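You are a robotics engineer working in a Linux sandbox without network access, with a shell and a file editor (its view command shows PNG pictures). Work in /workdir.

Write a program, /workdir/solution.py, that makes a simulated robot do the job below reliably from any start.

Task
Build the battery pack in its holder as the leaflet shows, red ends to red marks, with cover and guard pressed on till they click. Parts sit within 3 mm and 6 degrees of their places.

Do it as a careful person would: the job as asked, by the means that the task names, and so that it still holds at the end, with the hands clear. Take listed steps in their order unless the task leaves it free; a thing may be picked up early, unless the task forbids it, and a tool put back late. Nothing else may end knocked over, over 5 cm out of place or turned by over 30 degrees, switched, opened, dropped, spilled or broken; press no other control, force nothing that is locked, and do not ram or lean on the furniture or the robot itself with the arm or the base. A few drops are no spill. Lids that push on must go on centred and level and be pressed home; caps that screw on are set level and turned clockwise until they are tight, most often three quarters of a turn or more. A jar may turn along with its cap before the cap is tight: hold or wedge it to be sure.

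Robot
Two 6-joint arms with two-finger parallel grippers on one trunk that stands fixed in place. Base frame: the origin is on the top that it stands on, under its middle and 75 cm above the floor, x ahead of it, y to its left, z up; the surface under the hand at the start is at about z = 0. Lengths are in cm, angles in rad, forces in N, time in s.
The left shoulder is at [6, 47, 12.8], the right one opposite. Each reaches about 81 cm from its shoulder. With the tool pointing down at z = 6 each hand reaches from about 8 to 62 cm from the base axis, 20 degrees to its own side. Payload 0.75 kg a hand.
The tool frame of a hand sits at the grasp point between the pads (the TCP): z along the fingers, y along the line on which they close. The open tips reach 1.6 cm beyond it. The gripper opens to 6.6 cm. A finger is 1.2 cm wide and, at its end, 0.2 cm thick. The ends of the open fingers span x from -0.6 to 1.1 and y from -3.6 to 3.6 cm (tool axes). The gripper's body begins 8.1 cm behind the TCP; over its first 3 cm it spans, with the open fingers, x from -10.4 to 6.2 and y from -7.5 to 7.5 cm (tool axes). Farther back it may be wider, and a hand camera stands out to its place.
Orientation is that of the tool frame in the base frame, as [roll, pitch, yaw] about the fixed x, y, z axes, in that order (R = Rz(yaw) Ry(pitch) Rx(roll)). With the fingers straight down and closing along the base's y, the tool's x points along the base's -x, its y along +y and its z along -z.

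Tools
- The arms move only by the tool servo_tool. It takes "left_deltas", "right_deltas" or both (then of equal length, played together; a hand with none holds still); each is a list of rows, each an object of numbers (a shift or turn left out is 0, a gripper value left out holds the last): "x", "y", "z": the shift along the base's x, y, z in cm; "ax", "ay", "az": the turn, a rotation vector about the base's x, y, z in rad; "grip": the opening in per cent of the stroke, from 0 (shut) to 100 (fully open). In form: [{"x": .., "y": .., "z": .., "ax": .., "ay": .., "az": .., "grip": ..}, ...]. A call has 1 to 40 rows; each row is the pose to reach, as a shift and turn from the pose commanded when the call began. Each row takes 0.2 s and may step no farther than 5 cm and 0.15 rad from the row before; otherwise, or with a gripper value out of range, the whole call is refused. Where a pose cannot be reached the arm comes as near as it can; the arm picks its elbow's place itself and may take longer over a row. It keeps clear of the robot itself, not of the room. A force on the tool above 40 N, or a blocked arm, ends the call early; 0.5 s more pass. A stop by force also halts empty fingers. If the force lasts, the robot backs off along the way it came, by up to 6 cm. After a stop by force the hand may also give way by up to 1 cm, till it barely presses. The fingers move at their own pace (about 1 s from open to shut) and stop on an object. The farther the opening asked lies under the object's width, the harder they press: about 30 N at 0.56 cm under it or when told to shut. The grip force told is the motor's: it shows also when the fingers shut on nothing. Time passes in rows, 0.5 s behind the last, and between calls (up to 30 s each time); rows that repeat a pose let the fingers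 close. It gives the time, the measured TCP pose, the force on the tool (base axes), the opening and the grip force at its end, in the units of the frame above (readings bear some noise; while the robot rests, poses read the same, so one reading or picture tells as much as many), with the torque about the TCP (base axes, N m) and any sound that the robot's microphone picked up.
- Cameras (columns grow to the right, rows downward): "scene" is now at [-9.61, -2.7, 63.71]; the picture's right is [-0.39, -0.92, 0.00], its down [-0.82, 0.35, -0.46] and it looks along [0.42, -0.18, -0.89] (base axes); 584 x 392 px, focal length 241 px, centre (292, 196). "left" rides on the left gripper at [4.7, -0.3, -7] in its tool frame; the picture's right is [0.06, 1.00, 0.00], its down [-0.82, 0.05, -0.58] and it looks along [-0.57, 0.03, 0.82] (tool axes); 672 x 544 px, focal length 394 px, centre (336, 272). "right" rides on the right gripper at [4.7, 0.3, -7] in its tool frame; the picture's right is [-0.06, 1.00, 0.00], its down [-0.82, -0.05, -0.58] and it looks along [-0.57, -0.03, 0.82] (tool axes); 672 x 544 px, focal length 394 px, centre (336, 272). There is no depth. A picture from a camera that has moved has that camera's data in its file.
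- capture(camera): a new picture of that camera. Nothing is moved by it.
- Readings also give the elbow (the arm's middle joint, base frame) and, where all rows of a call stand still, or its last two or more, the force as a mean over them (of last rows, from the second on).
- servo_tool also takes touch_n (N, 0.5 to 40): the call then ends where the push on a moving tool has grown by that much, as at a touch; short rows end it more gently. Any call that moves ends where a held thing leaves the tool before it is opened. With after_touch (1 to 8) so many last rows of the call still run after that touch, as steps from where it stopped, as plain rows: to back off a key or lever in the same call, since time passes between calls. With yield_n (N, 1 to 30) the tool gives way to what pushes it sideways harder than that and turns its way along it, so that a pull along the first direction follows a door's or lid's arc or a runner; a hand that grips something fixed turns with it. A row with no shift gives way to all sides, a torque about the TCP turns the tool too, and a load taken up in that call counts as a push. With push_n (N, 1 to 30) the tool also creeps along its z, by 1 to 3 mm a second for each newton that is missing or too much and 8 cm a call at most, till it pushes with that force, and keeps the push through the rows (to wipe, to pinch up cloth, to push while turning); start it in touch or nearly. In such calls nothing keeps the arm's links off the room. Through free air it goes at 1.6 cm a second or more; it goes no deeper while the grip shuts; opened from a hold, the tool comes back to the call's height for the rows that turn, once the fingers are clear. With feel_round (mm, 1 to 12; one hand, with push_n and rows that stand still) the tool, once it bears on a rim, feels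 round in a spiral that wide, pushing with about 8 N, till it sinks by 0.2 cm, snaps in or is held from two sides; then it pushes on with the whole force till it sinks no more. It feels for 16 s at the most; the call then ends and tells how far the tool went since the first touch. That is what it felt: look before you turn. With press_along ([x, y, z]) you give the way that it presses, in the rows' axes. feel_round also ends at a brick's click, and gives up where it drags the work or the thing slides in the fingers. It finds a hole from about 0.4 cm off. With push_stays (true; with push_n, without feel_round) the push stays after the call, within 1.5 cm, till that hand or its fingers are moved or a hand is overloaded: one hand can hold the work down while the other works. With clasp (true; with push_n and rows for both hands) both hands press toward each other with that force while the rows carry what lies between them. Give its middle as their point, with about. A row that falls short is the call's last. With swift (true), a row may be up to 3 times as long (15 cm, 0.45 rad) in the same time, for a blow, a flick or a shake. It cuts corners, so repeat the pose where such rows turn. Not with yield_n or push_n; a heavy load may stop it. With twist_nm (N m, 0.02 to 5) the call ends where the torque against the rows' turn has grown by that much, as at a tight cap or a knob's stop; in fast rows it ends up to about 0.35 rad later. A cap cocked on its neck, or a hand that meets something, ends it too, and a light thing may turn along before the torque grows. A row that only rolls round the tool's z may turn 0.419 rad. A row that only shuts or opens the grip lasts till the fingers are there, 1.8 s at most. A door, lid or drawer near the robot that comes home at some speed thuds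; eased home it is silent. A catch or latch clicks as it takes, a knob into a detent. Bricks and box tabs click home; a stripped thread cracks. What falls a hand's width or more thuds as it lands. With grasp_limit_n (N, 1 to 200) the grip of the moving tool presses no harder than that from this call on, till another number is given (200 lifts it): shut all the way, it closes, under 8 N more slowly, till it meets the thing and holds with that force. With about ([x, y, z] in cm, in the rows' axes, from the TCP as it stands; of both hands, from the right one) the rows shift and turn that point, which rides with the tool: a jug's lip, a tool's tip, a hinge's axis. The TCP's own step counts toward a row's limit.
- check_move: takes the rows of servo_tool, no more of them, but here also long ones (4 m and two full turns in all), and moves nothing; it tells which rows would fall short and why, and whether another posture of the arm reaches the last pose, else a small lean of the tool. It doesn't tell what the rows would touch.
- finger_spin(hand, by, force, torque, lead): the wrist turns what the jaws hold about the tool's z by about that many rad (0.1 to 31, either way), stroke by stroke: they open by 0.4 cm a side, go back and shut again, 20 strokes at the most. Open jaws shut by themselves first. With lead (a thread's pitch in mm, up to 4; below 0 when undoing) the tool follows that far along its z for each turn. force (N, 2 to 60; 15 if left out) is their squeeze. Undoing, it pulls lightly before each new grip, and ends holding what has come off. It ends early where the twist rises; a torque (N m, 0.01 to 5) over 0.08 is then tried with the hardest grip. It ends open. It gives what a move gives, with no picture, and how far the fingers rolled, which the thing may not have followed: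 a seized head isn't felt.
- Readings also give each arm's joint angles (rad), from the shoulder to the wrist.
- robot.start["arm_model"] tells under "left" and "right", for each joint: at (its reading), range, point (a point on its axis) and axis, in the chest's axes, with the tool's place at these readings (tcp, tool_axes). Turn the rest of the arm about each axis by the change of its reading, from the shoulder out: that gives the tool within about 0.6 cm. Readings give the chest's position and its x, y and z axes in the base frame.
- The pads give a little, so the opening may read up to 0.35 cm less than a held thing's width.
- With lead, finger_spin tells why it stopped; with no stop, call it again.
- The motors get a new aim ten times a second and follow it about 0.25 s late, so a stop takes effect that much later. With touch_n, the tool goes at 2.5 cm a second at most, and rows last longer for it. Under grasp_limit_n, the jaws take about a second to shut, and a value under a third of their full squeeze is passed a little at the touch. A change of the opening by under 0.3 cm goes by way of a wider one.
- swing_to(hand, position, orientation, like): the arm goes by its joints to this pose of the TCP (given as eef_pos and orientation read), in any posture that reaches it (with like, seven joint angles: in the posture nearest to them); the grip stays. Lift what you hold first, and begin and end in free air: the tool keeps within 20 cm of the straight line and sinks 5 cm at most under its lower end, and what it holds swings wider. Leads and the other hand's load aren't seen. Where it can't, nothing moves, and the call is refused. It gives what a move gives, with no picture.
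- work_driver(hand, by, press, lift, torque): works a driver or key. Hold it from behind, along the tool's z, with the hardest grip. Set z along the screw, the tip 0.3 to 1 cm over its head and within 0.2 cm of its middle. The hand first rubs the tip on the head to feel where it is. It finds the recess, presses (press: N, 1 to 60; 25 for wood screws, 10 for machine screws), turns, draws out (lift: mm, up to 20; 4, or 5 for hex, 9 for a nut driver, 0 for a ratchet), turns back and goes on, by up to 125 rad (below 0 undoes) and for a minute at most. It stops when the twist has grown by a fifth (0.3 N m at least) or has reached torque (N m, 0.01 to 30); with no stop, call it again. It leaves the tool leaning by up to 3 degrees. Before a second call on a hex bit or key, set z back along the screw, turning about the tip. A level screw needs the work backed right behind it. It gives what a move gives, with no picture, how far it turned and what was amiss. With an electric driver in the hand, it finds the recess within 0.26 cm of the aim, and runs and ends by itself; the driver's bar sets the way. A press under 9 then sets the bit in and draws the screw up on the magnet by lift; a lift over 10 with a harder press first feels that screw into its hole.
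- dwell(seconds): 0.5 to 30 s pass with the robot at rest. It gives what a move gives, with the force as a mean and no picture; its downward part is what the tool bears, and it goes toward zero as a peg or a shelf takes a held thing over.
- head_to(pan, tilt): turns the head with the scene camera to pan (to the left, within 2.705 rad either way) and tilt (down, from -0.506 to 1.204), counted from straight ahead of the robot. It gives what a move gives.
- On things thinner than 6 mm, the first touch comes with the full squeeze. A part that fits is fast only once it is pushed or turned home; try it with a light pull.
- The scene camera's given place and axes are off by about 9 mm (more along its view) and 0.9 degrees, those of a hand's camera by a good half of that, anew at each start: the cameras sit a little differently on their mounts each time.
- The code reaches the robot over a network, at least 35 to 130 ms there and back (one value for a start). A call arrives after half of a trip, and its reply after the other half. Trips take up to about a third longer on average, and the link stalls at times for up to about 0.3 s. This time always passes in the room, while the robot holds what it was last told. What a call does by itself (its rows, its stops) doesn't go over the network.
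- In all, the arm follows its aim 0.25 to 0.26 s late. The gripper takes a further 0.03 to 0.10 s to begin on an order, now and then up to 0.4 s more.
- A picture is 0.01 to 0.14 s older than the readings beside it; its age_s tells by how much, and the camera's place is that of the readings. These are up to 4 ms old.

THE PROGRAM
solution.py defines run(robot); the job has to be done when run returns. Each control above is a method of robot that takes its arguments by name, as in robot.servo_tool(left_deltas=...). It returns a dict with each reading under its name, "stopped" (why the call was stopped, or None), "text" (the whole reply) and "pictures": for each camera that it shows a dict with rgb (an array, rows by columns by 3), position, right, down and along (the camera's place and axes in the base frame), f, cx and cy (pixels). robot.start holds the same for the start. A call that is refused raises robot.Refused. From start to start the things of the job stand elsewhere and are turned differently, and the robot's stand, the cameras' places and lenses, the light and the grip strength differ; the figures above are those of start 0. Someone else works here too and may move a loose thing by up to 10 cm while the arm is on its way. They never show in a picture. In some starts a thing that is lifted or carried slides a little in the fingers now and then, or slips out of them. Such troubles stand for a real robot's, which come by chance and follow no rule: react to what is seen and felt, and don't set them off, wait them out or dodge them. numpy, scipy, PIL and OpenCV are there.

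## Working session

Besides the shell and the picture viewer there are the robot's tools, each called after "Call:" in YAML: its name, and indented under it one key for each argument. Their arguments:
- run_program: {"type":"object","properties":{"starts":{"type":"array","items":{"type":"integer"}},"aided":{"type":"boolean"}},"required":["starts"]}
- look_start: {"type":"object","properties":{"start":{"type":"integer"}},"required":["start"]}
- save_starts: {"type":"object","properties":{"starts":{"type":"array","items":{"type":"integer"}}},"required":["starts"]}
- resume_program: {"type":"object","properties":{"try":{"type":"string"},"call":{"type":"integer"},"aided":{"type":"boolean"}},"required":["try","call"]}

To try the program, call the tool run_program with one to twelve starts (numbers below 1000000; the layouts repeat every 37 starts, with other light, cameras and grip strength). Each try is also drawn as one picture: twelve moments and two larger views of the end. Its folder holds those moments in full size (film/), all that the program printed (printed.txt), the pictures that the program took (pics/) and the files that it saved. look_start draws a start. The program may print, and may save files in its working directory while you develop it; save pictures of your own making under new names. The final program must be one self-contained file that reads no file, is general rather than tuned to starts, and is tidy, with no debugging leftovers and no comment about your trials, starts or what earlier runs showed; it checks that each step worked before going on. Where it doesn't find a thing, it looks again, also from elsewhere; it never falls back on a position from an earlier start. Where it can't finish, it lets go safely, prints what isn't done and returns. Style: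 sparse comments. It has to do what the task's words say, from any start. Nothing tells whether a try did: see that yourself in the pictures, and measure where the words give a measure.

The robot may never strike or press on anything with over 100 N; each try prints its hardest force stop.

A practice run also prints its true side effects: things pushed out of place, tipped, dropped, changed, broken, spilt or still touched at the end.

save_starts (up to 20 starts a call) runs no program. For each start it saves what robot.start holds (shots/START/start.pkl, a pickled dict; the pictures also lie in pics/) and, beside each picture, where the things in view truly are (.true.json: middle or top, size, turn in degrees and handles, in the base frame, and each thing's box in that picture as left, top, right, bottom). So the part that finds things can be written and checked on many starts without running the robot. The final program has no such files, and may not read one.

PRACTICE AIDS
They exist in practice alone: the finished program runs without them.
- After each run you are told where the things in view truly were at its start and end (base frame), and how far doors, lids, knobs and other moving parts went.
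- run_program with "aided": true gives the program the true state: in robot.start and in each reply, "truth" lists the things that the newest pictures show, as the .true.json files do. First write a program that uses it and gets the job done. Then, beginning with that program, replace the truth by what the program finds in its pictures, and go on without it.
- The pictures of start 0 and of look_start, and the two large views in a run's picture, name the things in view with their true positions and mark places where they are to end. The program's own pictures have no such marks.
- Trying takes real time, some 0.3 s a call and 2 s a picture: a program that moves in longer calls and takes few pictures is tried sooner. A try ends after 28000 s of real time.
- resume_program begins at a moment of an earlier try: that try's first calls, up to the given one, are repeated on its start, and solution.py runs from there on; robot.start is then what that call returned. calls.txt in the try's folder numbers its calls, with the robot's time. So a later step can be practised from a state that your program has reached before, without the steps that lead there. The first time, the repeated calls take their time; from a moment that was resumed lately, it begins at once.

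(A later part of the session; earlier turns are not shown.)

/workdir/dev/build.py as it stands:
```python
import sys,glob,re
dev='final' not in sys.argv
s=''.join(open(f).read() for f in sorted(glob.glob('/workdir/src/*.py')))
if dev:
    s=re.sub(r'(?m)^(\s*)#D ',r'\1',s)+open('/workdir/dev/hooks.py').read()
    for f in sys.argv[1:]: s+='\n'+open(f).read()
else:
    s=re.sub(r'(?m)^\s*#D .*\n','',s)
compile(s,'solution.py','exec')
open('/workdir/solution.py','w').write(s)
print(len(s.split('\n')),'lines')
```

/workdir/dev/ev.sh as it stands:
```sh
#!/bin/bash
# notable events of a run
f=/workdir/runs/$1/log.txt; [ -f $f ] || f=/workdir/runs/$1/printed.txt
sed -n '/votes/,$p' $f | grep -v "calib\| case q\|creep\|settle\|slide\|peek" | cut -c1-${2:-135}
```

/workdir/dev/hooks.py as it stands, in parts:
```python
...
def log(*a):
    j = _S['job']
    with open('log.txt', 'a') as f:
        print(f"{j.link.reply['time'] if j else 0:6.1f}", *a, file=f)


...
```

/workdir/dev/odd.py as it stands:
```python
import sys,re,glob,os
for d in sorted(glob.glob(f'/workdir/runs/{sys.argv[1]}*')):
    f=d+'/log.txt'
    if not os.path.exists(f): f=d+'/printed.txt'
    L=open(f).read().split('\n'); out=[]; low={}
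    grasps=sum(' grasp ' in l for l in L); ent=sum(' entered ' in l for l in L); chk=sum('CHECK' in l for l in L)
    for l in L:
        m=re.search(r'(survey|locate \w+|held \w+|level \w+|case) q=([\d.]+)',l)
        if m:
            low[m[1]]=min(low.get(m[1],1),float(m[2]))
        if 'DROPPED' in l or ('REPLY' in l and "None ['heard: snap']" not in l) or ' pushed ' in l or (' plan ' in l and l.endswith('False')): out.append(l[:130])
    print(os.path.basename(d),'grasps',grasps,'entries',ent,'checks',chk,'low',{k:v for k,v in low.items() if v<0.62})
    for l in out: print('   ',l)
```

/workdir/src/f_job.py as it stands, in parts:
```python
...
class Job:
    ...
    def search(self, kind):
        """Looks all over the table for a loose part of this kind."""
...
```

View /workdir/tmp/leaf.png

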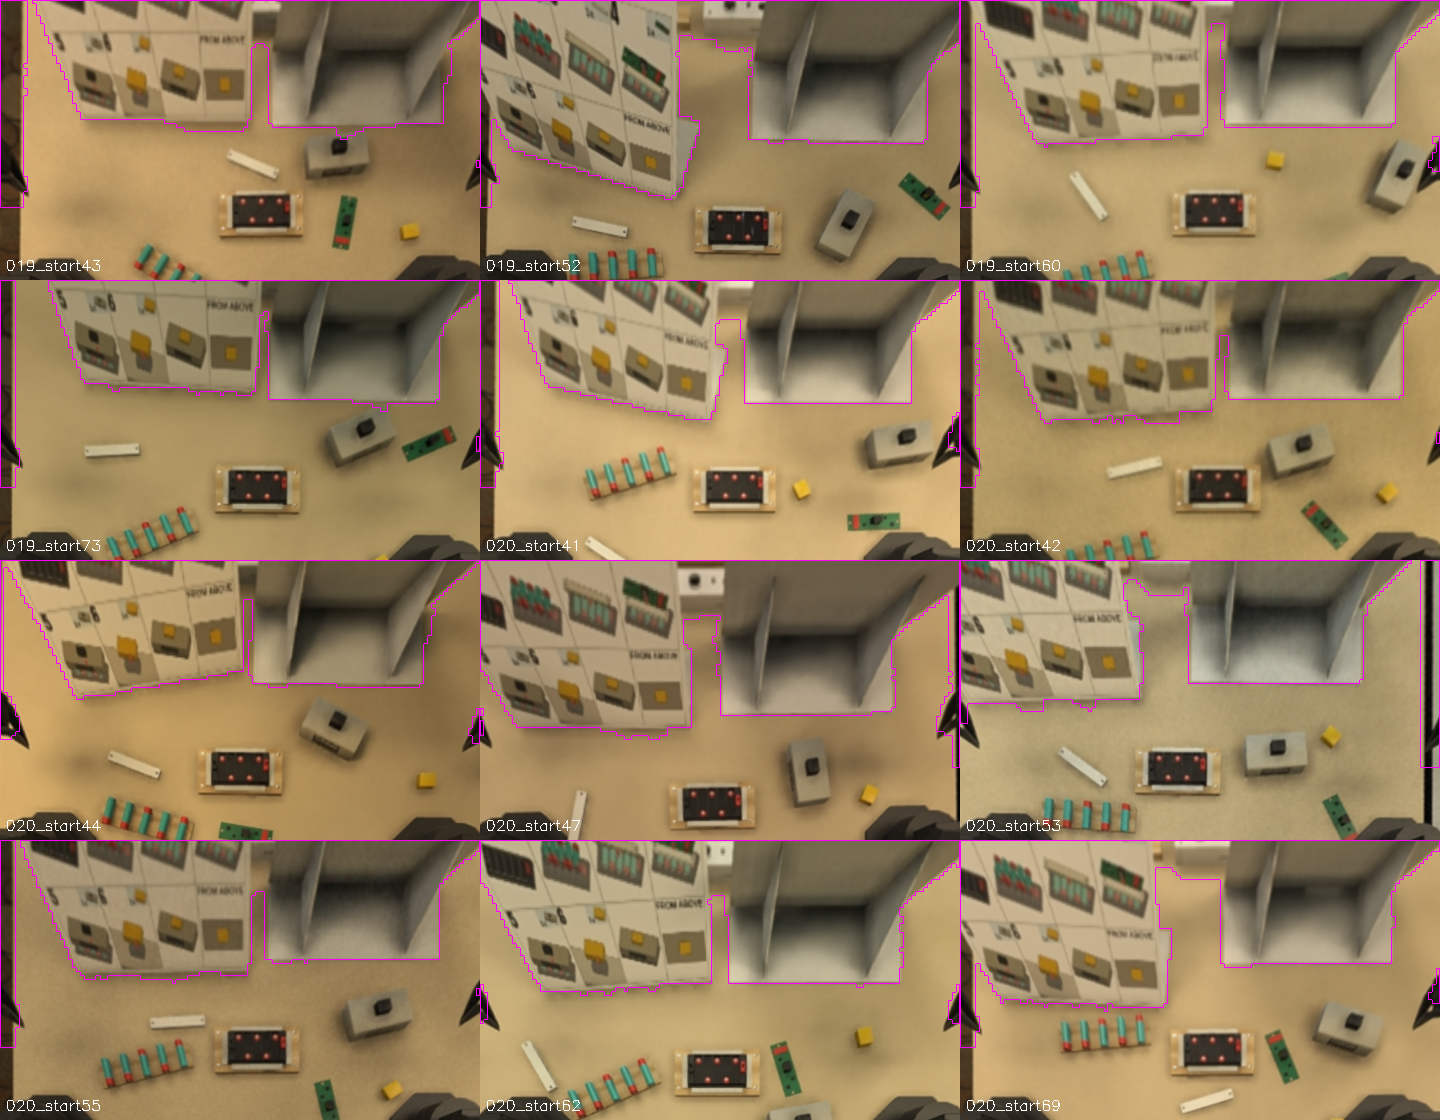

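```bash
cd /workdir; python3 dev/build.py; cp -r src tmp/src_021
```

```text
1476 lines
```

Call:
run_program:
  starts: [37,39,40,45,46,48,49,50,51,54,56,57]

```text
start 37: the program ran to its end; ended at 593 s after 493 calls; force stops 0; side effects: none; picture: runs/021_start37/film.png
truly, at the start (base frame, cm): battery cell middle [12.9, 28.5, 1.7], turned -92.0 degrees; battery cell middle [12.8, 23.9, 1.7], turned -92.0 degrees; battery cell middle [12.6, 19.3, 1.7], turned -92.0 degrees; battery cell middle [12.5, 14.7, 1.7], turned -92.0 degrees; battery cell middle [12.3, 10.1, 1.7], turned -92.0 degrees; cell clamp middle [38.3, -3.3, 0.5], turned 85.0 degrees; circuit board middle [15.8, -13.8, 1.0], turned 89.0 degrees; pack cover middle [24.9, -48.0, 2.8], turned -69.0 degrees; terminal guard middle [14.8, -32.7, 0.8], turned 96.0 degrees; lower pack case middle [27.0, -4.0, 3.3], turned -90.0 degrees; cell cradle middle [12.7, 19.4, 0.6], turned -92.0 degrees; battery pack leaflet middle [59.3, 19.0, 13.3], turned -80.0 degrees; stereo camera leaflet middle [59.1, -28.0, 13.3], turned 90.0 degrees
truly, at the end (base frame, cm): battery cell middle [27.0, -3.9, 2.9], turned 90.0 degrees; battery cell middle [27.0, -1.8, 2.9], turned -90.0 degrees; battery cell middle [27.0, -6.3, 2.9], turned 90.0 degrees; battery cell middle [27.0, 0.4, 2.9], turned 90.0 degrees; battery cell middle [27.1, -8.5, 2.9], turned -90.0 degrees; cell clamp middle [27.0, -4.0, 4.3], turned -90.0 degrees; circuit board middle [27.0, -4.0, 5.8], turned -90.0 degrees; pack cover middle [27.0, -4.0, 4.8], turned -90.0 degrees; terminal guard middle [27.0, -4.0, 7.1], turned 90.0 degrees; cell cradle middle [12.7, 19.4, 0.6], turned -92.0 degrees; stereo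 camera leaflet middle [59.1, -28.0, 13.3], turned 90.0 degrees; battery pack leaflet middle [59.3, 19.0, 13.3], turned -80.0 degrees; lower pack case middle [27.0, -4.0, 3.3], turned -90.0 degrees

start 39: the program ran to its end; ended at 611 s after 496 calls; force stops 0; side effects: none; picture: runs/021_start39/film.png
truly, at the start (base frame, cm): battery cell middle [17.0, 26.4, 1.7], turned -93.0 degrees; battery cell middle [16.8, 21.8, 1.7], turned -93.0 degrees; battery cell middle [16.6, 17.2, 1.7], turned -93.0 degrees; battery cell middle [16.3, 12.7, 1.7], turned -93.0 degrees; battery cell middle [16.1, 8.1, 1.7], turned -93.0 degrees; cell clamp middle [28.7, 29.9, 0.5], turned -158.0 degrees; circuit board middle [12.7, -7.4, 1.0], turned 65.0 degrees; pack cover middle [39.9, -25.0, 2.8], turned 77.0 degrees; terminal guard middle [17.3, -19.5, 0.8], turned 129.0 degrees; lower pack case middle [27.0, -4.0, 3.3], turned -90.0 degrees; cell cradle middle [16.6, 17.3, 0.6], turned -93.0 degrees; battery pack leaflet middle [59.6, 18.8, 13.3], turned -82.0 degrees; stereo camera leaflet middle [59.1, -28.0, 13.3], turned 90.0 degrees
truly, at the end (base frame, cm): battery cell middle [26.9, -3.9, 2.9], turned 90.0 degrees; battery cell middle [26.9, -1.8, 2.9], turned -90.0 degrees; battery cell middle [26.9, -6.2, 2.9], turned 90.0 degrees; battery cell middle [26.9, 0.5, 2.9], turned 90.0 degrees; battery cell middle [27.0, -8.5, 2.9], turned -90.0 degrees; cell clamp middle [27.0, -4.0, 4.3], turned -90.0 degrees; circuit board middle [26.9, -4.0, 5.8], turned -90.0 degrees; pack cover middle [26.9, -4.0, 4.8], turned -90.0 degrees; terminal guard middle [26.9, -4.0, 7.1], turned 90.0 degrees; cell cradle middle [16.6, 17.3, 0.6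], turned -93.0 degrees; stereo camera leaflet middle [59.1, -28.0, 13.3], turned 90.0 degrees; battery pack leaflet middle [59.6, 18.8, 13.3], turned -82.0 degrees

start 40: the program ran to its end; ended at 636 s after 533 calls; force stops 0; side effects: none; picture: runs/021_start40/film.png
truly, at the start (base frame, cm): battery cell middle [36.9, 31.3, 1.7], turned -121.0 degrees; battery cell middle [34.5, 27.4, 1.7], turned -121.0 degrees; battery cell middle [32.2, 23.4, 1.7], turned -121.0 degrees; battery cell middle [29.8, 19.5, 1.7], turned -121.0 degrees; battery cell middle [27.4, 15.5, 1.7], turned -121.0 degrees; cell clamp middle [40.8, 4.3, 0.5], turned 123.0 degrees; circuit board middle [24.5, -31.1, 1.0], turned -156.0 degrees; pack cover middle [39.3, -14.6, 2.8], turned -96.0 degrees; terminal guard middle [33.0, -49.0, 0.8], turned 105.0 degrees; lower pack case middle [27.0, -4.0, 3.3], turned -90.0 degrees; cell cradle middle [32.2, 23.5, 0.6], turned -121.0 degrees; battery pack leaflet middle [58.9, 20.3, 13.3], turned -94.0 degrees; stereo camera leaflet middle [59.1, -28.0, 13.3], turned 90.0 degrees
truly, at the end (base frame, cm): battery cell middle [27.1, -1.7, 2.9], turned -90.0 degrees; battery cell middle [27.0, -3.9, 2.9], turned 90.0 degrees; battery cell middle [27.0, -6.2, 2.9], turned 90.0 degrees; battery cell middle [27.0, 0.5, 2.9], turned 90.0 degrees; battery cell middle [27.1, -8.4, 2.9], turned -90.0 degrees; cell clamp middle [27.1, -4.0, 4.3], turned 90.0 degrees; circuit board middle [27.0, -4.0, 5.8], turned -90.0 degrees; pack cover middle [27.0, -4.0, 4.8], turned 90.0 degrees; terminal guard middle [27.0, -4.0, 7.1], turned 90.0 degrees; cell cradle middle [32.2, 23.4, 0.6], turned -121.0 degrees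; stereo camera leaflet middle [59.1, -28.0, 13.3], turned 90.0 degrees; battery pack leaflet middle [58.9, 20.3, 13.3], turned -94.0 degrees; lower pack case middle [27.0, -4.0, 3.3], turned -90.0 degrees

start 45: the program ran to its end; ended at 689 s after 549 calls; force stops 0; side effects: none; picture: runs/021_start45/film.png
truly, at the start (base frame, cm): battery cell middle [12.7, 30.1, 1.7], turned -84.0 degrees; battery cell middle [13.2, 25.5, 1.7], turned -84.0 degrees; battery cell middle [13.7, 20.9, 1.7], turned -84.0 degrees; battery cell middle [14.1, 16.3, 1.7], turned -84.0 degrees; battery cell middle [14.6, 11.8, 1.7], turned -84.0 degrees; cell clamp middle [42.4, 14.3, 0.5], turned 149.0 degrees; circuit board middle [11.0, -21.5, 1.0], turned 159.0 degrees; pack cover middle [36.3, -24.6, 2.8], turned 109.0 degrees; terminal guard middle [20.9, -36.2, 0.8], turned 159.0 degrees; lower pack case middle [27.0, 6.0, 3.3], turned -90.0 degrees; stereo camera leaflet middle [59.1, -18.0, 13.3], turned 90.0 degrees; cell cradle middle [13.7, 21.0, 0.6], turned -84.0 degrees; battery pack leaflet middle [61.5, 27.2, 13.3], turned -90.0 degrees
truly, at the end (base frame, cm): pack cover middle [27.0, 6.0, 4.8], turned -90.0 degrees; terminal guard middle [27.0, 6.0, 7.1], turned 90.0 degrees; cell cradle middle [13.6, 21.1, 0.6], turned -84.0 degrees; battery pack leaflet middle [61.5, 27.2, 13.3], turned -90.0 degrees; lower pack case middle [27.0, 6.0, 3.3], turned -90.0 degrees

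start 46: the program ran to its end; ended at 617 s after 489 calls; force stops 0; side effects: none; picture: runs/021_start46/film.png
truly, at the start (base frame, cm): battery cell middle [19.3, 29.8, 1.7], turned -70.0 degrees; battery cell middle [20.8, 25.5, 1.7], turned -70.0 degrees; battery cell middle [22.4, 21.1, 1.7], turned -70.0 degrees; battery cell middle [24.0, 16.8, 1.7], turned -70.0 degrees; battery cell middle [25.6, 12.5, 1.7], turned -70.0 degrees; cell clamp middle [39.5, -9.6, 0.5], turned -73.0 degrees; circuit board middle [2.6, -21.3, 1.0], turned 101.0 degrees; pack cover middle [32.0, -34.8, 2.8], turned 105.0 degrees; terminal guard middle [21.5, -22.2, 0.8], turned 60.0 degrees; battery pack leaflet middle [45.5, 32.6, 13.3], turned -81.0 degrees; lower pack case middle [27.0, -4.0, 3.3], turned -90.0 degrees; cell cradle middle [22.4, 21.2, 0.6], turned -70.0 degrees; stereo camera leaflet middle [59.1, -28.0, 13.3], turned 90.0 degrees; lens rack middle [78.0, 23.0, 0.8], turned 90.0 degrees; camera lens middle [78.0, 13.5, 2.9], turned 90.0 degrees
truly, at the end (base frame, cm): battery cell middle [26.9, -4.1, 2.9], turned 90.0 degrees; battery cell middle [27.0, -1.8, 2.9], turned -90.0 degrees; battery cell middle [27.0, -6.3, 2.9], turned 90.0 degrees; battery cell middle [26.9, 0.4, 2.9], turned 90.0 degrees; battery cell middle [27.0, -8.5, 2.9], turned -90.0 degrees; cell clamp middle [27.0, -4.1, 4.3], turned -90.0 degrees; pack cover middle [27.0, -4.1, 4.8], turned 90.0 degrees; terminal guard middle [27.0, -4.1, 7.1], turned -90.0 degrees; battery pack leaflet middle [45.5, 32.6, 13.3], turned -81.0 degrees; cell cradle middle [22.4, 21.3, 0.6], turned -70.0 degrees; stereo camera leaflet middle [59.1, -28.0, 13.3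], turned 90.0 degrees; lower pack case middle [27.0, -4.1, 3.3], turned -90.0 degrees

start 48: the program ran to its end; ended at 555 s after 466 calls; force stops 0; side effects: none; picture: runs/021_start48/film.png
truly, at the start (base frame, cm): battery cell middle [33.3, 29.5, 1.7], turned -105.0 degrees; battery cell middle [32.1, 25.0, 1.7], turned -105.0 degrees; battery cell middle [30.9, 20.6, 1.7], turned -105.0 degrees; battery cell middle [29.7, 16.2, 1.7], turned -105.0 degrees; battery cell middle [28.5, 11.7, 1.7], turned -105.0 degrees; cell clamp middle [13.2, 4.3, 0.5], turned 79.0 degrees; circuit board middle [21.5, -27.8, 1.0], turned -47.0 degrees; pack cover middle [38.1, -23.7, 2.8], turned -113.0 degrees; terminal guard middle [12.9, -8.6, 0.8], turned 167.0 degrees; battery pack leaflet middle [55.0, 19.5, 13.3], turned -80.0 degrees; cell cradle middle [30.9, 20.7, 0.6], turned -105.0 degrees; lower pack case middle [27.0, -4.0, 3.3], turned -90.0 degrees; stereo camera leaflet middle [59.1, -28.0, 13.3], turned 90.0 degrees
truly, at the end (base frame, cm): battery cell middle [27.0, -3.9, 2.9], turned 90.0 degrees; battery cell middle [27.0, -1.8, 2.9], turned -90.0 degrees; battery cell middle [27.0, -6.2, 2.9], turned 90.0 degrees; battery cell middle [27.0, 0.4, 2.9], turned 90.0 degrees; battery cell middle [27.0, -8.4, 2.9], turned -90.0 degrees; pack cover middle [27.0, -4.0, 4.8], turned 90.0 degrees; terminal guard middle [27.0, -4.0, 7.1], turned 90.0 degrees; cell cradle middle [30.9, 20.7, 0.6], turned -105.0 degrees; stereo camera leaflet middle [59.1, -28.0, 13.3], turned 90.0 degrees; battery pack leaflet middle [55.0, 19.5, 13.3], turned -80.0 degrees

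start 49: the program ran to its end; ended at 587 s after 462 calls; force stops 0; side effects: none; picture: runs/021_start49/film.png
truly, at the start (base frame, cm): battery cell middle [23.1, 39.9, 1.7], turned -108.0 degrees; battery cell middle [21.7, 35.5, 1.7], turned -108.0 degrees; battery cell middle [20.2, 31.2, 1.7], turned -108.0 degrees; battery cell middle [18.8, 26.8, 1.7], turned -108.0 degrees; battery cell middle [17.3, 22.4, 1.7], turned -108.0 degrees; cell clamp middle [37.6, 29.5, 0.5], turned 52.0 degrees; circuit board middle [14.1, -6.2, 1.0], turned 87.0 degrees; pack cover middle [35.8, -20.0, 2.8], turned 142.0 degrees; terminal guard middle [9.6, -31.8, 0.8], turned -93.0 degrees; lower pack case middle [27.0, 6.0, 3.3], turned -90.0 degrees; cell cradle middle [20.2, 31.2, 0.6], turned -108.0 degrees; battery pack leaflet middle [56.5, 29.9, 13.3], turned -90.0 degrees; stereo camera leaflet middle [59.1, -18.0, 13.3], turned 90.0 degrees
truly, at the end (base frame, cm): battery cell middle [27.1, 5.9, 2.9], turned 90.0 degrees; battery cell middle [27.1, 8.2, 2.9], turned -90.0 degrees; battery cell middle [27.0, 3.7, 2.9], turned 90.0 degrees; battery cell middle [27.0, 10.4, 2.9], turned 90.0 degrees; battery cell middle [27.0, 1.5, 2.9], turned -90.0 degrees; circuit board middle [27.1, 5.9, 5.8], turned -90.0 degrees; pack cover middle [27.1, 6.0, 4.8], turned 90.0 degrees; terminal guard middle [27.1, 6.0, 7.1], turned 90.0 degrees; cell cradle middle [20.2, 31.2, 0.6], turned -108.0 degrees; desktop computer plug middle [8.8, -71.0, 7.5], turned 90.0 degrees; battery pack leaflet middle [56.5, 29.9, 13.3], turned -90.0 degrees; lower pack case middle [27.1, 6.0, 3.3], turned -90.0 degrees

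start 50: the program ran to its end; ended at 608 s after 519 calls; force stops 0; side effects: none; picture: runs/021_start50/film.png
truly, at the start (base frame, cm): battery cell middle [35.5, 40.0, 1.7], turned -112.0 degrees; battery cell middle [33.7, 35.8, 1.7], turned -112.0 degrees; battery cell middle [32.0, 31.5, 1.7], turned -112.0 degrees; battery cell middle [30.2, 27.3, 1.7], turned -112.0 degrees; battery cell middle [28.5, 23.0, 1.7], turned -112.0 degrees; cell clamp middle [38.2, 9.1, 0.5], turned 88.0 degrees; circuit board middle [6.4, -19.2, 1.0], turned -29.0 degrees; pack cover middle [37.3, -12.3, 2.8], turned 58.0 degrees; terminal guard middle [32.6, -42.2, 0.8], turned 157.0 degrees; lower pack case middle [27.0, 6.0, 3.3], turned -90.0 degrees; cell cradle middle [32.0, 31.6, 0.6], turned -112.0 degrees; battery pack leaflet middle [54.0, 26.1, 13.3], turned -89.0 degrees; stereo camera leaflet middle [59.1, -18.0, 13.3], turned 90.0 degrees
truly, at the end (base frame, cm): battery cell middle [27.1, 3.8, 2.9], turned -90.0 degrees; battery cell middle [27.0, 6.1, 2.9], turned 90.0 degrees; battery cell middle [27.0, 8.3, 2.9], turned 90.0 degrees; battery cell middle [27.0, 10.5, 2.9], turned 90.0 degrees; battery cell middle [27.1, 1.5, 2.9], turned -90.0 degrees; cell clamp middle [27.0, 6.0, 4.3], turned 90.0 degrees; pack cover middle [27.1, 6.0, 4.8], turned -90.0 degrees; terminal guard middle [27.1, 6.0, 7.1], turned 91.0 degrees; cell cradle middle [32.0, 31.6, 0.6], turned -112.0 degrees; desktop computer plug middle [8.8, -71.0, 7.5], turned 90.0 degrees; battery pack leaflet middle [54.0, 26.1, 13.3], turned -89.0 degrees; lower pack case middle [27.1, 6.0, 3.3], turned -90.0 degrees

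start 51: the program ran to its end; ended at 683 s after 551 calls; force stops 0; side effects: none; picture: runs/021_start51/film.png
truly, at the start (base frame, cm): battery cell middle [25.4, 44.4, 1.7], turned -95.0 degrees; battery cell middle [25.0, 39.8, 1.7], turned -95.0 degrees; battery cell middle [24.6, 35.2, 1.7], turned -95.0 degrees; battery cell middle [24.2, 30.6, 1.7], turned -95.0 degrees; battery cell middle [23.8, 26.1, 1.7], turned -95.0 degrees; cell clamp middle [39.9, 21.0, 0.5], turned 121.0 degrees; circuit board middle [16.2, -33.5, 1.0], turned 15.0 degrees; pack cover middle [34.6, -22.8, 2.8], turned -75.0 degrees; terminal guard middle [17.3, -7.7, 0.8], turned -24.0 degrees; cell cradle middle [24.6, 35.3, 0.6], turned -95.0 degrees; battery pack leaflet middle [56.6, 32.5, 13.3], turned -90.0 degrees; stereo camera leaflet middle [59.1, -18.0, 13.3], turned 90.0 degrees; lower pack case middle [27.0, 6.0, 3.3], turned -90.0 degrees
truly, at the end (base frame, cm): pack cover middle [27.0, 6.0, 4.8], turned 90.0 degrees; terminal guard middle [27.0, 6.0, 7.1], turned -90.0 degrees; cell cradle middle [24.5, 35.2, 0.6], turned -95.0 degrees; desktop computer plug middle [8.8, -71.0, 7.5], turned 90.0 degrees; battery pack leaflet middle [56.6, 32.5, 13.3], turned -90.0 degrees; lower pack case middle [27.0, 6.0, 3.3], turned -90.0 degrees

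start 54: the program ran to its end; ended at 536 s after 450 calls; force stops 0; side effects: none; picture: runs/021_start54/film.png
truly, at the start (base frame, cm): battery cell middle [16.0, 34.0, 1.7], turned -89.0 degrees; battery cell middle [16.1, 29.4, 1.7], turned -89.0 degrees; battery cell middle [16.2, 24.8, 1.7], turned -89.0 degrees; battery cell middle [16.3, 20.3, 1.7], turned -89.0 degrees; battery cell middle [16.4, 15.7, 1.7], turned -89.0 degrees; cell clamp middle [31.8, 26.6, 0.5], turned 110.0 degrees; circuit board middle [1.4, -27.5, 1.0], turned -5.0 degrees; pack cover middle [36.1, -36.3, 2.8], turned 147.0 degrees; terminal guard middle [39.1, -22.7, 0.8], turned -164.0 degrees; lower pack case middle [27.0, -4.0, 3.3], turned -90.0 degrees; battery pack leaflet middle [52.6, 23.0, 13.3], turned -86.0 degrees; cell cradle middle [16.2, 24.9, 0.6], turned -89.0 degrees; stereo camera leaflet middle [59.1, -28.0, 13.3], turned 90.0 degrees
truly, at the end (base frame, cm): battery cell middle [27.1, -4.0, 2.9], turned 90.0 degrees; battery cell middle [27.1, -1.8, 2.9], turned -90.0 degrees; battery cell middle [27.0, -6.2, 2.9], turned 90.0 degrees; battery cell middle [27.0, 0.5, 2.9], turned 90.0 degrees; battery cell middle [27.1, -8.5, 2.9], turned -90.0 degrees; cell clamp middle [27.0, -4.1, 4.3], turned 90.0 degrees; pack cover middle [27.0, -4.0, 4.8], turned 90.0 degrees; terminal guard middle [27.0, -4.0, 7.1], turned 90.0 degrees; cell cradle middle [16.1, 25.1, 0.6], turned -89.0 degrees; battery pack leaflet middle [52.6, 23.0, 13.3], turned -86.0 degrees; stereo camera leaflet middle [59.1, -28.0, 13.3], turned 90.0 degrees; lower pack case middle [27.0, -4.0, 3.3], turned -90.0 degrees

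start 56: the program ran to its end; ended at 603 s after 513 calls; force stops 0; side effects: none; picture: runs/021_start56/film.png
truly, at the start (base frame, cm): battery cell middle [14.8, 34.4, 1.7], turned -120.0 degrees; battery cell middle [12.6, 30.4, 1.7], turned -120.0 degrees; battery cell middle [10.3, 26.4, 1.7], turned -120.0 degrees; battery cell middle [8.0, 22.4, 1.7], turned -120.0 degrees; battery cell middle [5.8, 18.4, 1.7], turned -120.0 degrees; cell clamp middle [24.3, 25.4, 0.5], turned -67.0 degrees; circuit board middle [12.1, -18.3, 1.0], turned -4.0 degrees; pack cover middle [30.3, -18.2, 2.8], turned -168.0 degrees; terminal guard middle [17.3, -32.3, 0.8], turned 98.0 degrees; lower pack case middle [22.0, 1.0, 3.3], turned -90.0 degrees; battery pack leaflet middle [46.3, 22.3, 13.3], turned -89.0 degrees; cell cradle middle [10.3, 26.5, 0.6], turned -120.0 degrees; stereo camera leaflet middle [54.1, -23.0, 13.3], turned 90.0 degrees
truly, at the end (base frame, cm): battery cell middle [22.1, 1.1, 2.9], turned 90.0 degrees; battery cell middle [22.0, 3.3, 2.9], turned -90.0 degrees; battery cell middle [22.0, -1.2, 2.9], turned 90.0 degrees; battery cell middle [22.0, 5.5, 2.9], turned 90.0 degrees; battery cell middle [22.0, -3.4, 2.9], turned -90.0 degrees; cell clamp middle [22.0, 1.0, 4.3], turned -90.0 degrees; circuit board middle [22.0, 1.0, 5.8], turned -90.0 degrees; pack cover middle [22.0, 1.0, 4.8], turned 90.0 degrees; terminal guard middle [22.0, 1.0, 7.1], turned -90.0 degrees; cell cradle middle [10.3, 26.5, 0.6], turned -120.0 degrees; battery pack leaflet middle [46.3, 22.3, 13.3], turned -89.0 degrees; stereo camera leaflet middle [54.1, -23.0, 13.3], turned 90.0 degrees

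start 57: the program ran to its end; ended at 602 s after 509 calls; force stops 0; side effects: none; picture: runs/021_start57/film.png
truly, at the start (base frame, cm): battery cell middle [20.2, 34.0, 1.7], turned -123.0 degrees; battery cell middle [17.7, 30.2, 1.7], turned -123.0 degrees; battery cell middle [15.2, 26.3, 1.7], turned -123.0 degrees; battery cell middle [12.7, 22.4, 1.7], turned -123.0 degrees; battery cell middle [10.2, 18.6, 1.7], turned -123.0 degrees; cell clamp middle [29.4, 24.2, 0.5], turned -80.0 degrees; circuit board middle [32.4, -38.5, 1.0], turned -71.0 degrees; pack cover middle [32.4, -16.6, 2.8], turned -122.0 degrees; terminal guard middle [21.6, -33.9, 0.8], turned -45.0 degrees; battery pack leaflet middle [51.4, 24.3, 13.3], turned -104.0 degrees; lower pack case middle [22.0, 1.0, 3.3], turned -90.0 degrees; stereo camera leaflet middle [54.1, -23.0, 13.3], turned 90.0 degrees; cell cradle middle [15.2, 26.4, 0.6], turned -123.0 degrees
truly, at the end (base frame, cm): battery cell middle [22.0, 1.1, 2.9], turned 90.0 degrees; battery cell middle [22.0, 3.3, 2.9], turned -90.0 degrees; battery cell middle [22.0, -1.2, 2.9], turned 90.0 degrees; battery cell middle [22.0, 5.5, 2.9], turned 90.0 degrees; battery cell middle [22.0, -3.3, 2.9], turned -90.0 degrees; cell clamp middle [22.1, 1.0, 4.3], turned -90.0 degrees; circuit board middle [22.1, 1.0, 5.8], turned -90.0 degrees; pack cover middle [22.1, 1.0, 4.8], turned -90.0 degrees; terminal guard middle [22.1, 1.0, 7.1], turned -90.0 degrees; cell cradle middle [15.2, 26.4, 0.6], turned -123.0 degrees; battery pack leaflet middle [51.4, 24.3, 13.3], turned -104.0 degrees; stereo camera leaflet middle [54.1, -23.0, 13.3], turned 90.0 degrees
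```

```bash
cd /workdir; python3 dev/odd.py 021
```

```text
021_start37 grasps 9 entries 5 checks 0 low {'case': 0.52}
021_start39 grasps 9 entries 5 checks 0 low {'survey': 0.22, 'case': 0.0}
021_start40 grasps 9 entries 7 checks 0 low {'survey': 0.14, 'held cell': 0.58, 'case': 0.0}
021_start45 grasps 10 entries 6 checks 0 low {'survey': 0.07, 'held cell': 0.61, 'case': 0.0}
     626.9 pushed guard [ 0.12  0.9  -0.55  4.19 -0.46  0.05] [-1.  -0.1 23.2] clicks 1
021_start46 grasps 9 entries 5 checks 0 low {'survey': 0.25, 'held cell': 0.58, 'case': 0.0}
021_start48 grasps 9 entries 4 checks 0 low {'survey': 0.1, 'case': 0.0}
021_start49 grasps 9 entries 4 checks 0 low {'survey': 0.17, 'held cell': 0.57, 'case': 0.0}
021_start50 grasps 10 entries 4 checks 4 low {'survey': 0.13, 'case': 0.0}
021_start51 grasps 10 entries 5 checks 4 low {'survey': 0.04, 'held cell': 0.6, 'case': 0.0}
021_start54 grasps 9 entries 4 checks 0 low {'survey': 0.1, 'held cell': 0.59, 'case': 0.5}
021_start56 grasps 9 entries 6 checks 0 low {'survey': 0.06}
021_start57 grasps 9 entries 5 checks 0 low {'survey': 0.19, 'case': 0.0, 'locate board': 0.01, 'held board': 0.59}
```

```bash
cd /workdir; awk '$1>560' runs/021_start45/log.txt | grep -v "calib\|settle" | cut -c1-135 | head -120
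```

```text
 560.6 grasp guard left -0.13 width 3.18 [ 0.06 -0.09  0.16 -0.26 -0.33  0.5 ]
 568.3 held guard q=0.89 n=154 f060_095 at [27.73  6.07 10.33] d [-0.   -0.03 -0.03 -0.5   0.14  0.02]
 568.3 case q=0.68 n=99 f060_096 at [27.72  5.98  0.01] d [ 0.04  0.02  0.01 -0.07  0.27  0.08]
 570.9   creep [-0.03  0.02 -1.18  0.54  0.27 -0.34] F [ 5.2 12.5  1.2] w 3.18
 571.9   creep [ 0.05  0.02 -0.73  0.54  0.14  0.16] F [ 6.  11.8  1.5] w 3.18
 572.8   creep [ 0.06 -0.05 -0.18  0.25  0.14  0.22] F [ 5.9 13.   1.9] w 3.18
 573.9   creep [0.01 0.08 0.12 0.54 0.31 0.12] F [ 5.9 13.1  0.9] w 3.18
 573.9 held guard q=0.90 n=121 f061_097 at [27.69  5.88  7.98] d [ 0.    0.01  0.    0.43 -0.15  0.11]
 573.9 case q=0.94 n=64 f061_098 at [27.64  5.98  0.01] d [-0.04  0.01  0.01 -0.11  0.32  0.1 ]
 579.6   creep [ 0.02 -0.03 -0.5  -0.56 -0.39 -0.16] F [0.  0.3 1.6] w 3.18
 580.6   creep [-0.07  0.06 -0.31 -0.39 -0.17  0.27] F [2.6 3.9 3. ] w 3.18
 581.6   creep [ 0.04  0.04 -0.02 -0.5  -0.33 -0.21] F [2.2 4.3 2.6] w 3.18
 582.6   creep [ 0.02  0.01 -1.54 -0.67 -0.33 -0.21] F [0.3 3.2 4.8] w 3.18
 583.6   creep [-0.02 -0.07 -1.55 -0.84 -0.28 -0.2 ] F [1.1 3.7 7.2] w 3.18
 584.6   creep [-0.07 -0.15 -1.48 -1.07 -0.16 -0.18] F [ 3.2  7.7 12.7] w 3.18
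 584.6 entered guard [0.07 0.15 1.08 1.07 0.16 0.18] [ 3.2  7.7 12.7]
 584.6 peek guard q=0.85 n=106 f062_099 at [27.75  6.16  7.4 ] d [ 0.04  0.19  1.1   0.21  0.08 -0.09]
 587.9 held guard q=0.85 n=106 f063_100 at [27.65  5.99 10.27] d [ 0.   -0.02  0.01 -0.62 -0.04 -0.1 ]
 587.9 case q=0.67 n=98 f063_101 at [27.68  5.98 -0.  ] d [-0.01  0.01 -0.   -0.05  0.17  0.1 ]
 590.5   creep [-0.05 -0.11 -1.81  0.44  0.66 -0.03] F [ 6.3 13.2  1.3] w 3.18
 591.5   creep [ 0.06  0.12 -0.81  0.84  0.35  0.33] F [ 2.6  2.9 -3. ] w 3.18
 592.5   creep [-0.03 -0.1  -0.85  0.33  0.76  0.22] F [ 5.6 12.   0.9] w 3.18
 593.5   creep [ 0.05  0.06 -0.07  0.56  0.65  0.2 ] F [ 6.1 13.2  0.9] w 3.18
 594.5   creep [ 0.05  0.04 -0.08  0.44  0.65  0.2 ] F [ 4.8 10.5  0.5] w 3.18
 595.5   creep [ 0.06 -0.03  0.26  0.21  0.88  0.01] F [ 5.9 13.5  1.2] w 3.18
 595.5 held guard q=0.94 n=107 f064_102 at [27.66  6.    7.84] d [ 0.    0.   -0.   -0.06 -0.05 -0.01]
 595.5 case q=0.96 n=88 f064_103 at [27.66  6.06  0.11] d [-0.03  0.09  0.11 -0.03  0.33  0.02]
 600.9   creep [-0.01  0.06 -0.42 -0.18 -0.6  -0.12] F [-2.8 -5.9  0. ] w 3.18
 601.9   creep [-0.03  0.02 -0.26 -0.18 -0.6  -0.12] F [-1.7 -3.6  1.4] w 3.18
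 602.9   creep [-0.06 -0.05 -0.15 -0.3  -0.6  -0.01] F [-0.7 -3.4  1.4] w 3.18
 603.9   creep [-0.1  -0.1  -0.13 -0.47 -0.54 -0.11] F [0.3 0.5 2.7] w 3.18
 604.9   creep [-0.04 -0.04  0.15 -0.29 -0.6  -0.06] F [2.5 3.6 7.6] w 3.18
 605.9   creep [-0.04 -0.04 -1.4  -0.29 -0.6  -0.06] F [1.6 4.6 8.1] w 3.18
 606.9   creep [-0.06 -0.08 -1.4  -0.47 -0.6  -0.06] F [ 3.2  5.8 10.2] w 3.18
 607.9   creep [-0.08 -0.14 -1.25 -0.81 -0.54 -0.05] F [ 3.7  9.7 13.1] w 3.18
 608.9   creep [-0.1  -0.19 -1.19 -0.87 -0.54  0.06] F [ 3.6  8.8 12.7] w 3.18
 608.9 entered guard [ 0.1   0.19  0.79  0.87  0.54 -0.06] [ 3.6  8.8 12.7]
 609.9   creep [-0.12 -0.24 -1.35 -1.1  -0.43 -0.04] F [ 2.   6.9 13.4] w 3.18
 610.9   creep [-0.09 -0.28 -1.21 -1.27 -0.32 -0.02] F [ 3.2  8.2 14. ] w 3.18
 611.9   creep [-0.1  -0.29 -1.13 -1.38 -0.32 -0.02] F [ 3.2  6.8 12.7] w 3.18
 612.9   creep [-0.11 -0.34 -1.04 -1.5  -0.31 -0.08] F [ 1.   6.1 14.7] w 3.18
 613.9   creep [-0.11 -0.36 -0.7  -1.67 -0.2  -0.  ] F [ 3.8  6.3 12.4] w 3.18
 615.0   creep [-0.1  -0.35 -0.52 -1.67 -0.2  -0.  ] F [ 0.2  1.5 13. ] w 3.18
 616.0   creep [-0.1  -0.38 -0.46 -1.9  -0.2  -0.  ] F [ 3.2  8.1 16.7] w 3.18
 617.0   creep [-0.13 -0.48 -0.4  -2.41 -0.09  0.13] F [ 4.1  7.6 18.9] w 3.18
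 618.0   creep [-0.11 -0.55 -0.36 -2.59 -0.04  0.03] F [ 3.5  7.1 17.2] w 3.18
 619.0   creep [-0.1  -0.6  -0.33 -2.99  0.08  0.05] F [ 3.1  7.8 20.7] w 3.18
 619.9   creep [-0.12 -0.62 -0.33 -3.1   0.08  0.05] F [ 0.9  3.9 20.3] w 3.18
 620.9   creep [-0.12 -0.67 -0.3  -3.39  0.19  0.01] F [ 2.4  5.3 22.9] w 3.18
 622.0   creep [-0.12 -0.77 -0.28 -3.62  0.13  0.  ] F [ 1.1  5.1 24.2] w 3.18
 622.9   creep [-0.13 -0.82 -0.2  -3.9   0.24  0.02] F [ 2.   4.9 25.5] w 3.18
 623.9   creep [-0.12 -0.87 -0.1  -4.08  0.35  0.04] F [ 3.1  6.  26.6] w 3.18
 624.9   creep [-0.12 -0.89 -0.08 -4.19  0.35 -0.07] F [ 0.4  1.8 25.4] w 3.18
 625.9   creep [-0.12 -0.89 -0.06 -4.19  0.46 -0.05] F [ 0.2  2.8 25.5] w 3.18
 626.9   creep [-0.12 -0.9  -0.05 -4.19  0.46 -0.05] F [-1.  -0.1 23.2] w 3.18
 626.9 pushed guard [ 0.12  0.9  -0.55  4.19 -0.46  0.05] [-1.  -0.1 23.2] clicks 1
 626.9 peek guard q=0.25 n=140 f065_104 at [27.89  7.25  6.26] d [ 0.09  1.17 -0.04  0.54 -0.75  0.71]
 637.9 plan guard left 0.31 pick [-0.   -0.37  1.9   2.22  2.22 -0.  ] width 3.3 True
 642.5 locate guard q=0.97 n=142 f066_105 at [27.89  7.54  6.57] d [  0.05   0.48   0.66 -31.1    0.49   1.38]
 642.5 plan guard left 0.02 pick [-0.   -0.37  1.9   2.22  2.22 -0.  ] width 3.3 True
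 646.6 locate guard q=0.74 n=142 f067_106 at [27.87  7.54  6.63] d [-0.01 -0.03  0.05 -0.04  0.   -0.5 ]
 650.7   creep [ 0.03 -0.61 -1.62  0.56  0.11  0.17] F [-1.3  3.9  0.4] w 4.88
 651.7   creep [ 0.05 -0.52 -0.99 -0.19  0.02 -0.22] F [-2.7  4.8  0.9] w 4.88
 652.7   creep [ 0.04 -0.21 -0.39 -0.26  0.11 -0.21] F [-3.3  3.7  0.3] w 4.88
 653.7   creep [-0.02 -0.01  0.05 -0.35 -0.01 -0.24] F [-2.3  3.7  0.1] w 4.88
 655.5 grasp guard left -0.04 width 3.18 [ 0.01  0.12  0.02 -0.25  0.34  0.1 ]
 659.4 held guard q=0.87 n=169 f068_107 at [27.97  6.86 10.52] d [ 0.01 -0.15  0.03 -3.18 -0.44  0.4 ]
 659.4 case q=0.71 n=81 f068_108 at [27.9   6.85  0.05] d [ 0.07 -0.07  0.05 -0.13 -0.11 -0.03]
 662.0   creep [ 0.02  0.07 -1.21 -0.02  0.04  0.07] F [ 1.2 -0.7  2.2] w 3.18
 663.0   creep [-0.   -0.02 -0.58 -0.49  0.17 -0.34] F [ 0.9 -2.   2.1] w 3.18
 664.0   creep [-0.02  0.    0.01 -0.51  0.19  0.2 ] F [ 1.1 -1.2  3.1] w 3.18
 664.0 held guard q=0.90 n=169 f069_109 at [27.89  6.89  8.08] d [ 0.   -0.01 -0.01 -0.06 -0.06  0.03]
 664.0 case q=0.87 n=89 f069_110 at [27.87  6.85  0.04] d [ 0.01 -0.03  0.04  0.09  0.32  0.07]
 667.5   creep [ 0.04  0.01 -0.43 -0.23  0.69 -0.  ] F [-1.8  5.1 -0.8] w 3.18
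 668.5   creep [ 0.06 -0.03 -0.41 -0.34  0.64 -0.01] F [-1.8  3.6 -0.3] w 3.18
 669.5   creep [-0.03  0.13 -0.29 -0.    0.68  0.02] F [-0.6  1.2  2.3] w 3.18
 670.5   creep [ 0.01  0.06 -0.16 -0.11  0.68  0.04] F [ 1.2 -0.9  2.2] w 3.18
 671.5   creep [ 0.02  0.03 -0.05 -0.34  0.63  0.03] F [-0.3  1.9  0.9] w 3.18
 672.5   creep [ 0.    0.05 -1.46 -0.33  0.63 -0.07] F [ 0.4 -1.5  2.9] w 3.18
 673.5   creep [ 0.01  0.02 -1.28 -0.34  0.61  0.07] F [ 0.  -1.7  2.5] w 3.18
 674.5   creep [ 0.02  0.01 -1.11 -0.34  0.61  0.1 ] F [ 0.3 -1.7  2.9] w 3.18
 675.5   creep [ 0.01 -0.   -0.79 -0.33  0.6   0.02] F [ 0.9 -2.   3.8] w 3.18
 676.5   creep [ 0.01  0.   -0.67 -0.32  0.6   0.04] F [ 0.5 -1.7  2.8] w 3.18
 677.5   creep [ 0.01 -0.02 -0.36 -0.32  0.58  0.08] F [ 0.2 -1.6  3.3] w 3.18
 678.5 REPLY None ['heard: snap']
 678.5   creep [ 0.03  0.02 -0.22 -0.2   0.63  0.11] F [ 1.4 -1.9  7.4] w 3.18
 678.5 entered guard [-0.03 -0.02 -0.18  0.2  -0.63 -0.11] [ 1.4 -1.9  7.4]
 678.5 peek guard q=0.82 n=170 f070_111 at [27.91  6.8   6.14] d [-0.03  0.01 -0.14  0.1  -0.66 -0.14]
 683.3 DONE guard
```

```bash
cd /workdir; cat > dev/t_fz.py <<'E'
import re,glob,numpy as np
np.set_printoptions(precision=1,suppress=True)
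pick,pack=[],[]
for f in glob.glob('/workdir/runs/02*/log.txt'):
    hold=False
    for l in open(f):
        if ' plan ' in l: hold=False
        if ' grasp ' in l: hold=True; n=0
        m=re.search(r'creep \[(.*?)\] F \[(.*?)\]',l)
        if m:
            g,F=(np.array(x.split(),float) for x in m.groups())
            if not hold and g[2]<-0.5: pick.append(F[2])
            if hold and ' held ' in last2: pack.append(F[2])
        if 'calib' not in l and 'case q' not in l and 'settle' not in l: last2=l
for v in (pick,pack): print(len(v),np.percentile(v,[1,10,50,90,99,100]))
E
python3 dev/t_fz.py; for r in 50 51 57; do echo == $r; bash dev/ev.sh 021_start$r 125 | grep -v CHECK | awk '/grasp/{g[$3]++} {print}' > tmp/e.txt; python3 - <<'E'
L=open('/workdir/tmp/e.txt').read().split('\n')
blocks=[];cur=[]
for l in L:
    cur.append(l)
    if 'DONE' in l: blocks.append(cur);cur=[]
for b in blocks:
    if sum(' grasp ' in l for l in b)>1 or sum(' locate ' in l for l in b)>2: print('\n'.join(l for l in b if 'level' not in l and 'perched' not in l))
E
done
```

```text
463 [0.3 2.2 3.1 4.  4.6 5.1]
395 [-2.5 -0.3  1.8  2.8  3.6  4.2]
== 50
 457.3 plan cover right 0.38 pick [-0.   -0.6   5.74 -2.14 -2.14 -0.16] width 2.58 True
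 462.4 locate cover q=0.82 n=240 f052_083 at [ 38.25 -12.89  -0.06] d [-0.67  0.84 -0.06  0.01  0.03 -2.92]
 462.4 plan cover right 0.36 pick [-0.   -0.6   5.74 -2.14 -2.14 -0.16] width 2.58 True
 464.6 locate cover q=0.92 n=167 f053_084 at [ 38.25 -12.91  -0.01] d [-0.02  0.01  0.04 -0.01  0.08 -0.01]
 477.3 grasp cover left -0.12 width 2.54 [ 0.11  0.16  0.06  0.08 -0.18  0.16]
 501.2 plan cover right 0.36 pick [-0.   -0.6   5.74 -2.14 -2.14 -0.16] width 2.58 True
 503.2 locate cover q=0.98 n=283 f054_085 at [ 28.16 -21.79  -0.07] d [ 0.05 -0.1  -0.03 -0.82 -0.19  0.18]
 503.2 plan cover right 0.36 pick [-0.   -0.6   5.74 -2.14 -2.14 -0.16] width 2.58 True
 506.1 locate cover q=0.98 n=169 f055_086 at [ 28.15 -21.81  -0.08] d [-0.02 -0.01 -0.01 -0.05 -0.03  0.08]
 515.0 grasp cover left -0.04 width 2.52 [ 0.07 -0.    0.08 -0.15  0.19  0.04]
 521.5 held cover q=0.87 n=117 f056_087 at [28.27  5.66 11.16] d [ 0.01  0.04  0.07 -0.02  0.01 -0.06]
 530.4 held cover q=0.87 n=117 f057_089 at [28.29  5.56  5.84] d [ 0.   -0.   -0.01  0.01 -0.01  0.09]
 548.7 REPLY None ['heard: snap']
 548.7 entered cover [0.04 0.07 0.02 0.61 0.24 0.19] [ 0.2 -1.2  8.7]
 554.5 DONE cover
== 51
 494.9 plan cover right 0.46 pick [ 0.    0.6   5.74  2.14 -2.14  0.16] width 2.58 True
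 501.3 locate cover q=0.98 n=298 f052_083 at [ 34.06 -22.46  -0.05] d [ 0.13  0.63 -0.05  0.   -0.16  0.3 ]
 501.3 plan cover right 0.43 pick [ 0.    0.6   5.74  2.14 -2.14  0.16] width 2.58 True
 503.6 locate cover q=0.94 n=212 f053_084 at [ 34.05 -22.46  -0.03] d [-0.01  0.01  0.02  0.06 -0.11  0.02]
 511.9 grasp cover left -0.27 width 2.52 [ 0.05  0.17  0.27 -0.25  0.31 -0.  ]
 533.1 plan cover right 0.43 pick [ 0.    0.6   5.74  2.14 -2.14  0.16] width 2.58 True
 535.4 locate cover q=0.98 n=298 f054_085 at [ 28.1  -23.97  -0.01] d [ 0.02 -0.04 -0.01 -0.23 -0.33 -0.26]
 535.4 plan cover right 0.43 pick [ 0.    0.6   5.74  2.14 -2.14  0.16] width 2.58 True
 537.7 locate cover q=0.95 n=211 f055_086 at [ 28.09 -23.98  -0.02] d [-0.   -0.   -0.01  0.05 -0.11 -0.05]
 545.0 grasp cover left -0.04 width 2.54 [ 0.03 -0.09  0.09  0.13  0.62 -0.31]
 556.8 held cover q=0.92 n=140 f056_087 at [26.38  6.39 11.33] d [-0.07  0.02  0.03  0.4   0.72 -0.24]
 563.4 held cover q=0.92 n=141 f057_089 at [26.2   6.24  5.77] d [ 0.   -0.   -0.   -0.01  0.    0.02]
 581.0 REPLY None ['heard: snap']
 581.0 entered cover [ 0.06 -0.01 -0.02  0.82 -0.24 -0.24] [ 2.1  5.2 12. ]
 587.3 DONE cover
== 57
 410.6 plan board right 0.01 pick [0.37 0.   2.15 0.   3.14 0.  ] width 2.18 True
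 414.1 locate board q=0.93 n=327 f047_076 at [ 32.57 -38.67  -0.11] d [-0.25 -1.34 -0.11 -0.02  0.11  4.34]
 414.1 plan board right 0.01 pick [0.37 0.   2.15 0.   3.14 0.  ] width 2.18 True
 417.3 locate board q=0.01 n=305 f048_077 at [ 32.69 -38.43  -0.12] d [ 0.19  0.19 -0.01  0.   -0.   -2.13]
 417.3 plan board right 0.01 pick [0.37 0.   2.15 0.   3.14 0.  ] width 2.18 True
 419.9 locate board q=0.95 n=336 f049_078 at [ 33.6  -44.49  -0.05] d [-0.96 -5.83  0.05 -0.19  0.02 -0.33]
 419.9 plan board right 0.0 pick [0.37 0.   2.15 0.   3.14 0.  ] width 2.18 True
 422.8 locate board q=0.87 n=322 f050_079 at [ 33.59 -44.52  -0.1 ] d [-0.02 -0.02 -0.05  0.17  0.07  0.01]
 431.7 grasp board left -0.09 width 2.08 [-0.01 -0.09  0.12 -0.33 -0.24 -0.22]
 439.5 held board q=0.74 n=246 f051_080 at [22.46  0.96  8.58] d [ 0.01 -0.    0.02 -0.   -0.01 -0.12]
 445.6 held board q=0.59 n=247 f052_082 at [22.32  0.83  5.75] d [-0.    0.   -0.    0.   -0.02 -0.01]
 461.6 entered board [ 0.09  0.01 -0.07 -0.3  -0.61 -0.08] [ 2.5  2.6 14.3]
 471.9 DONE board
```

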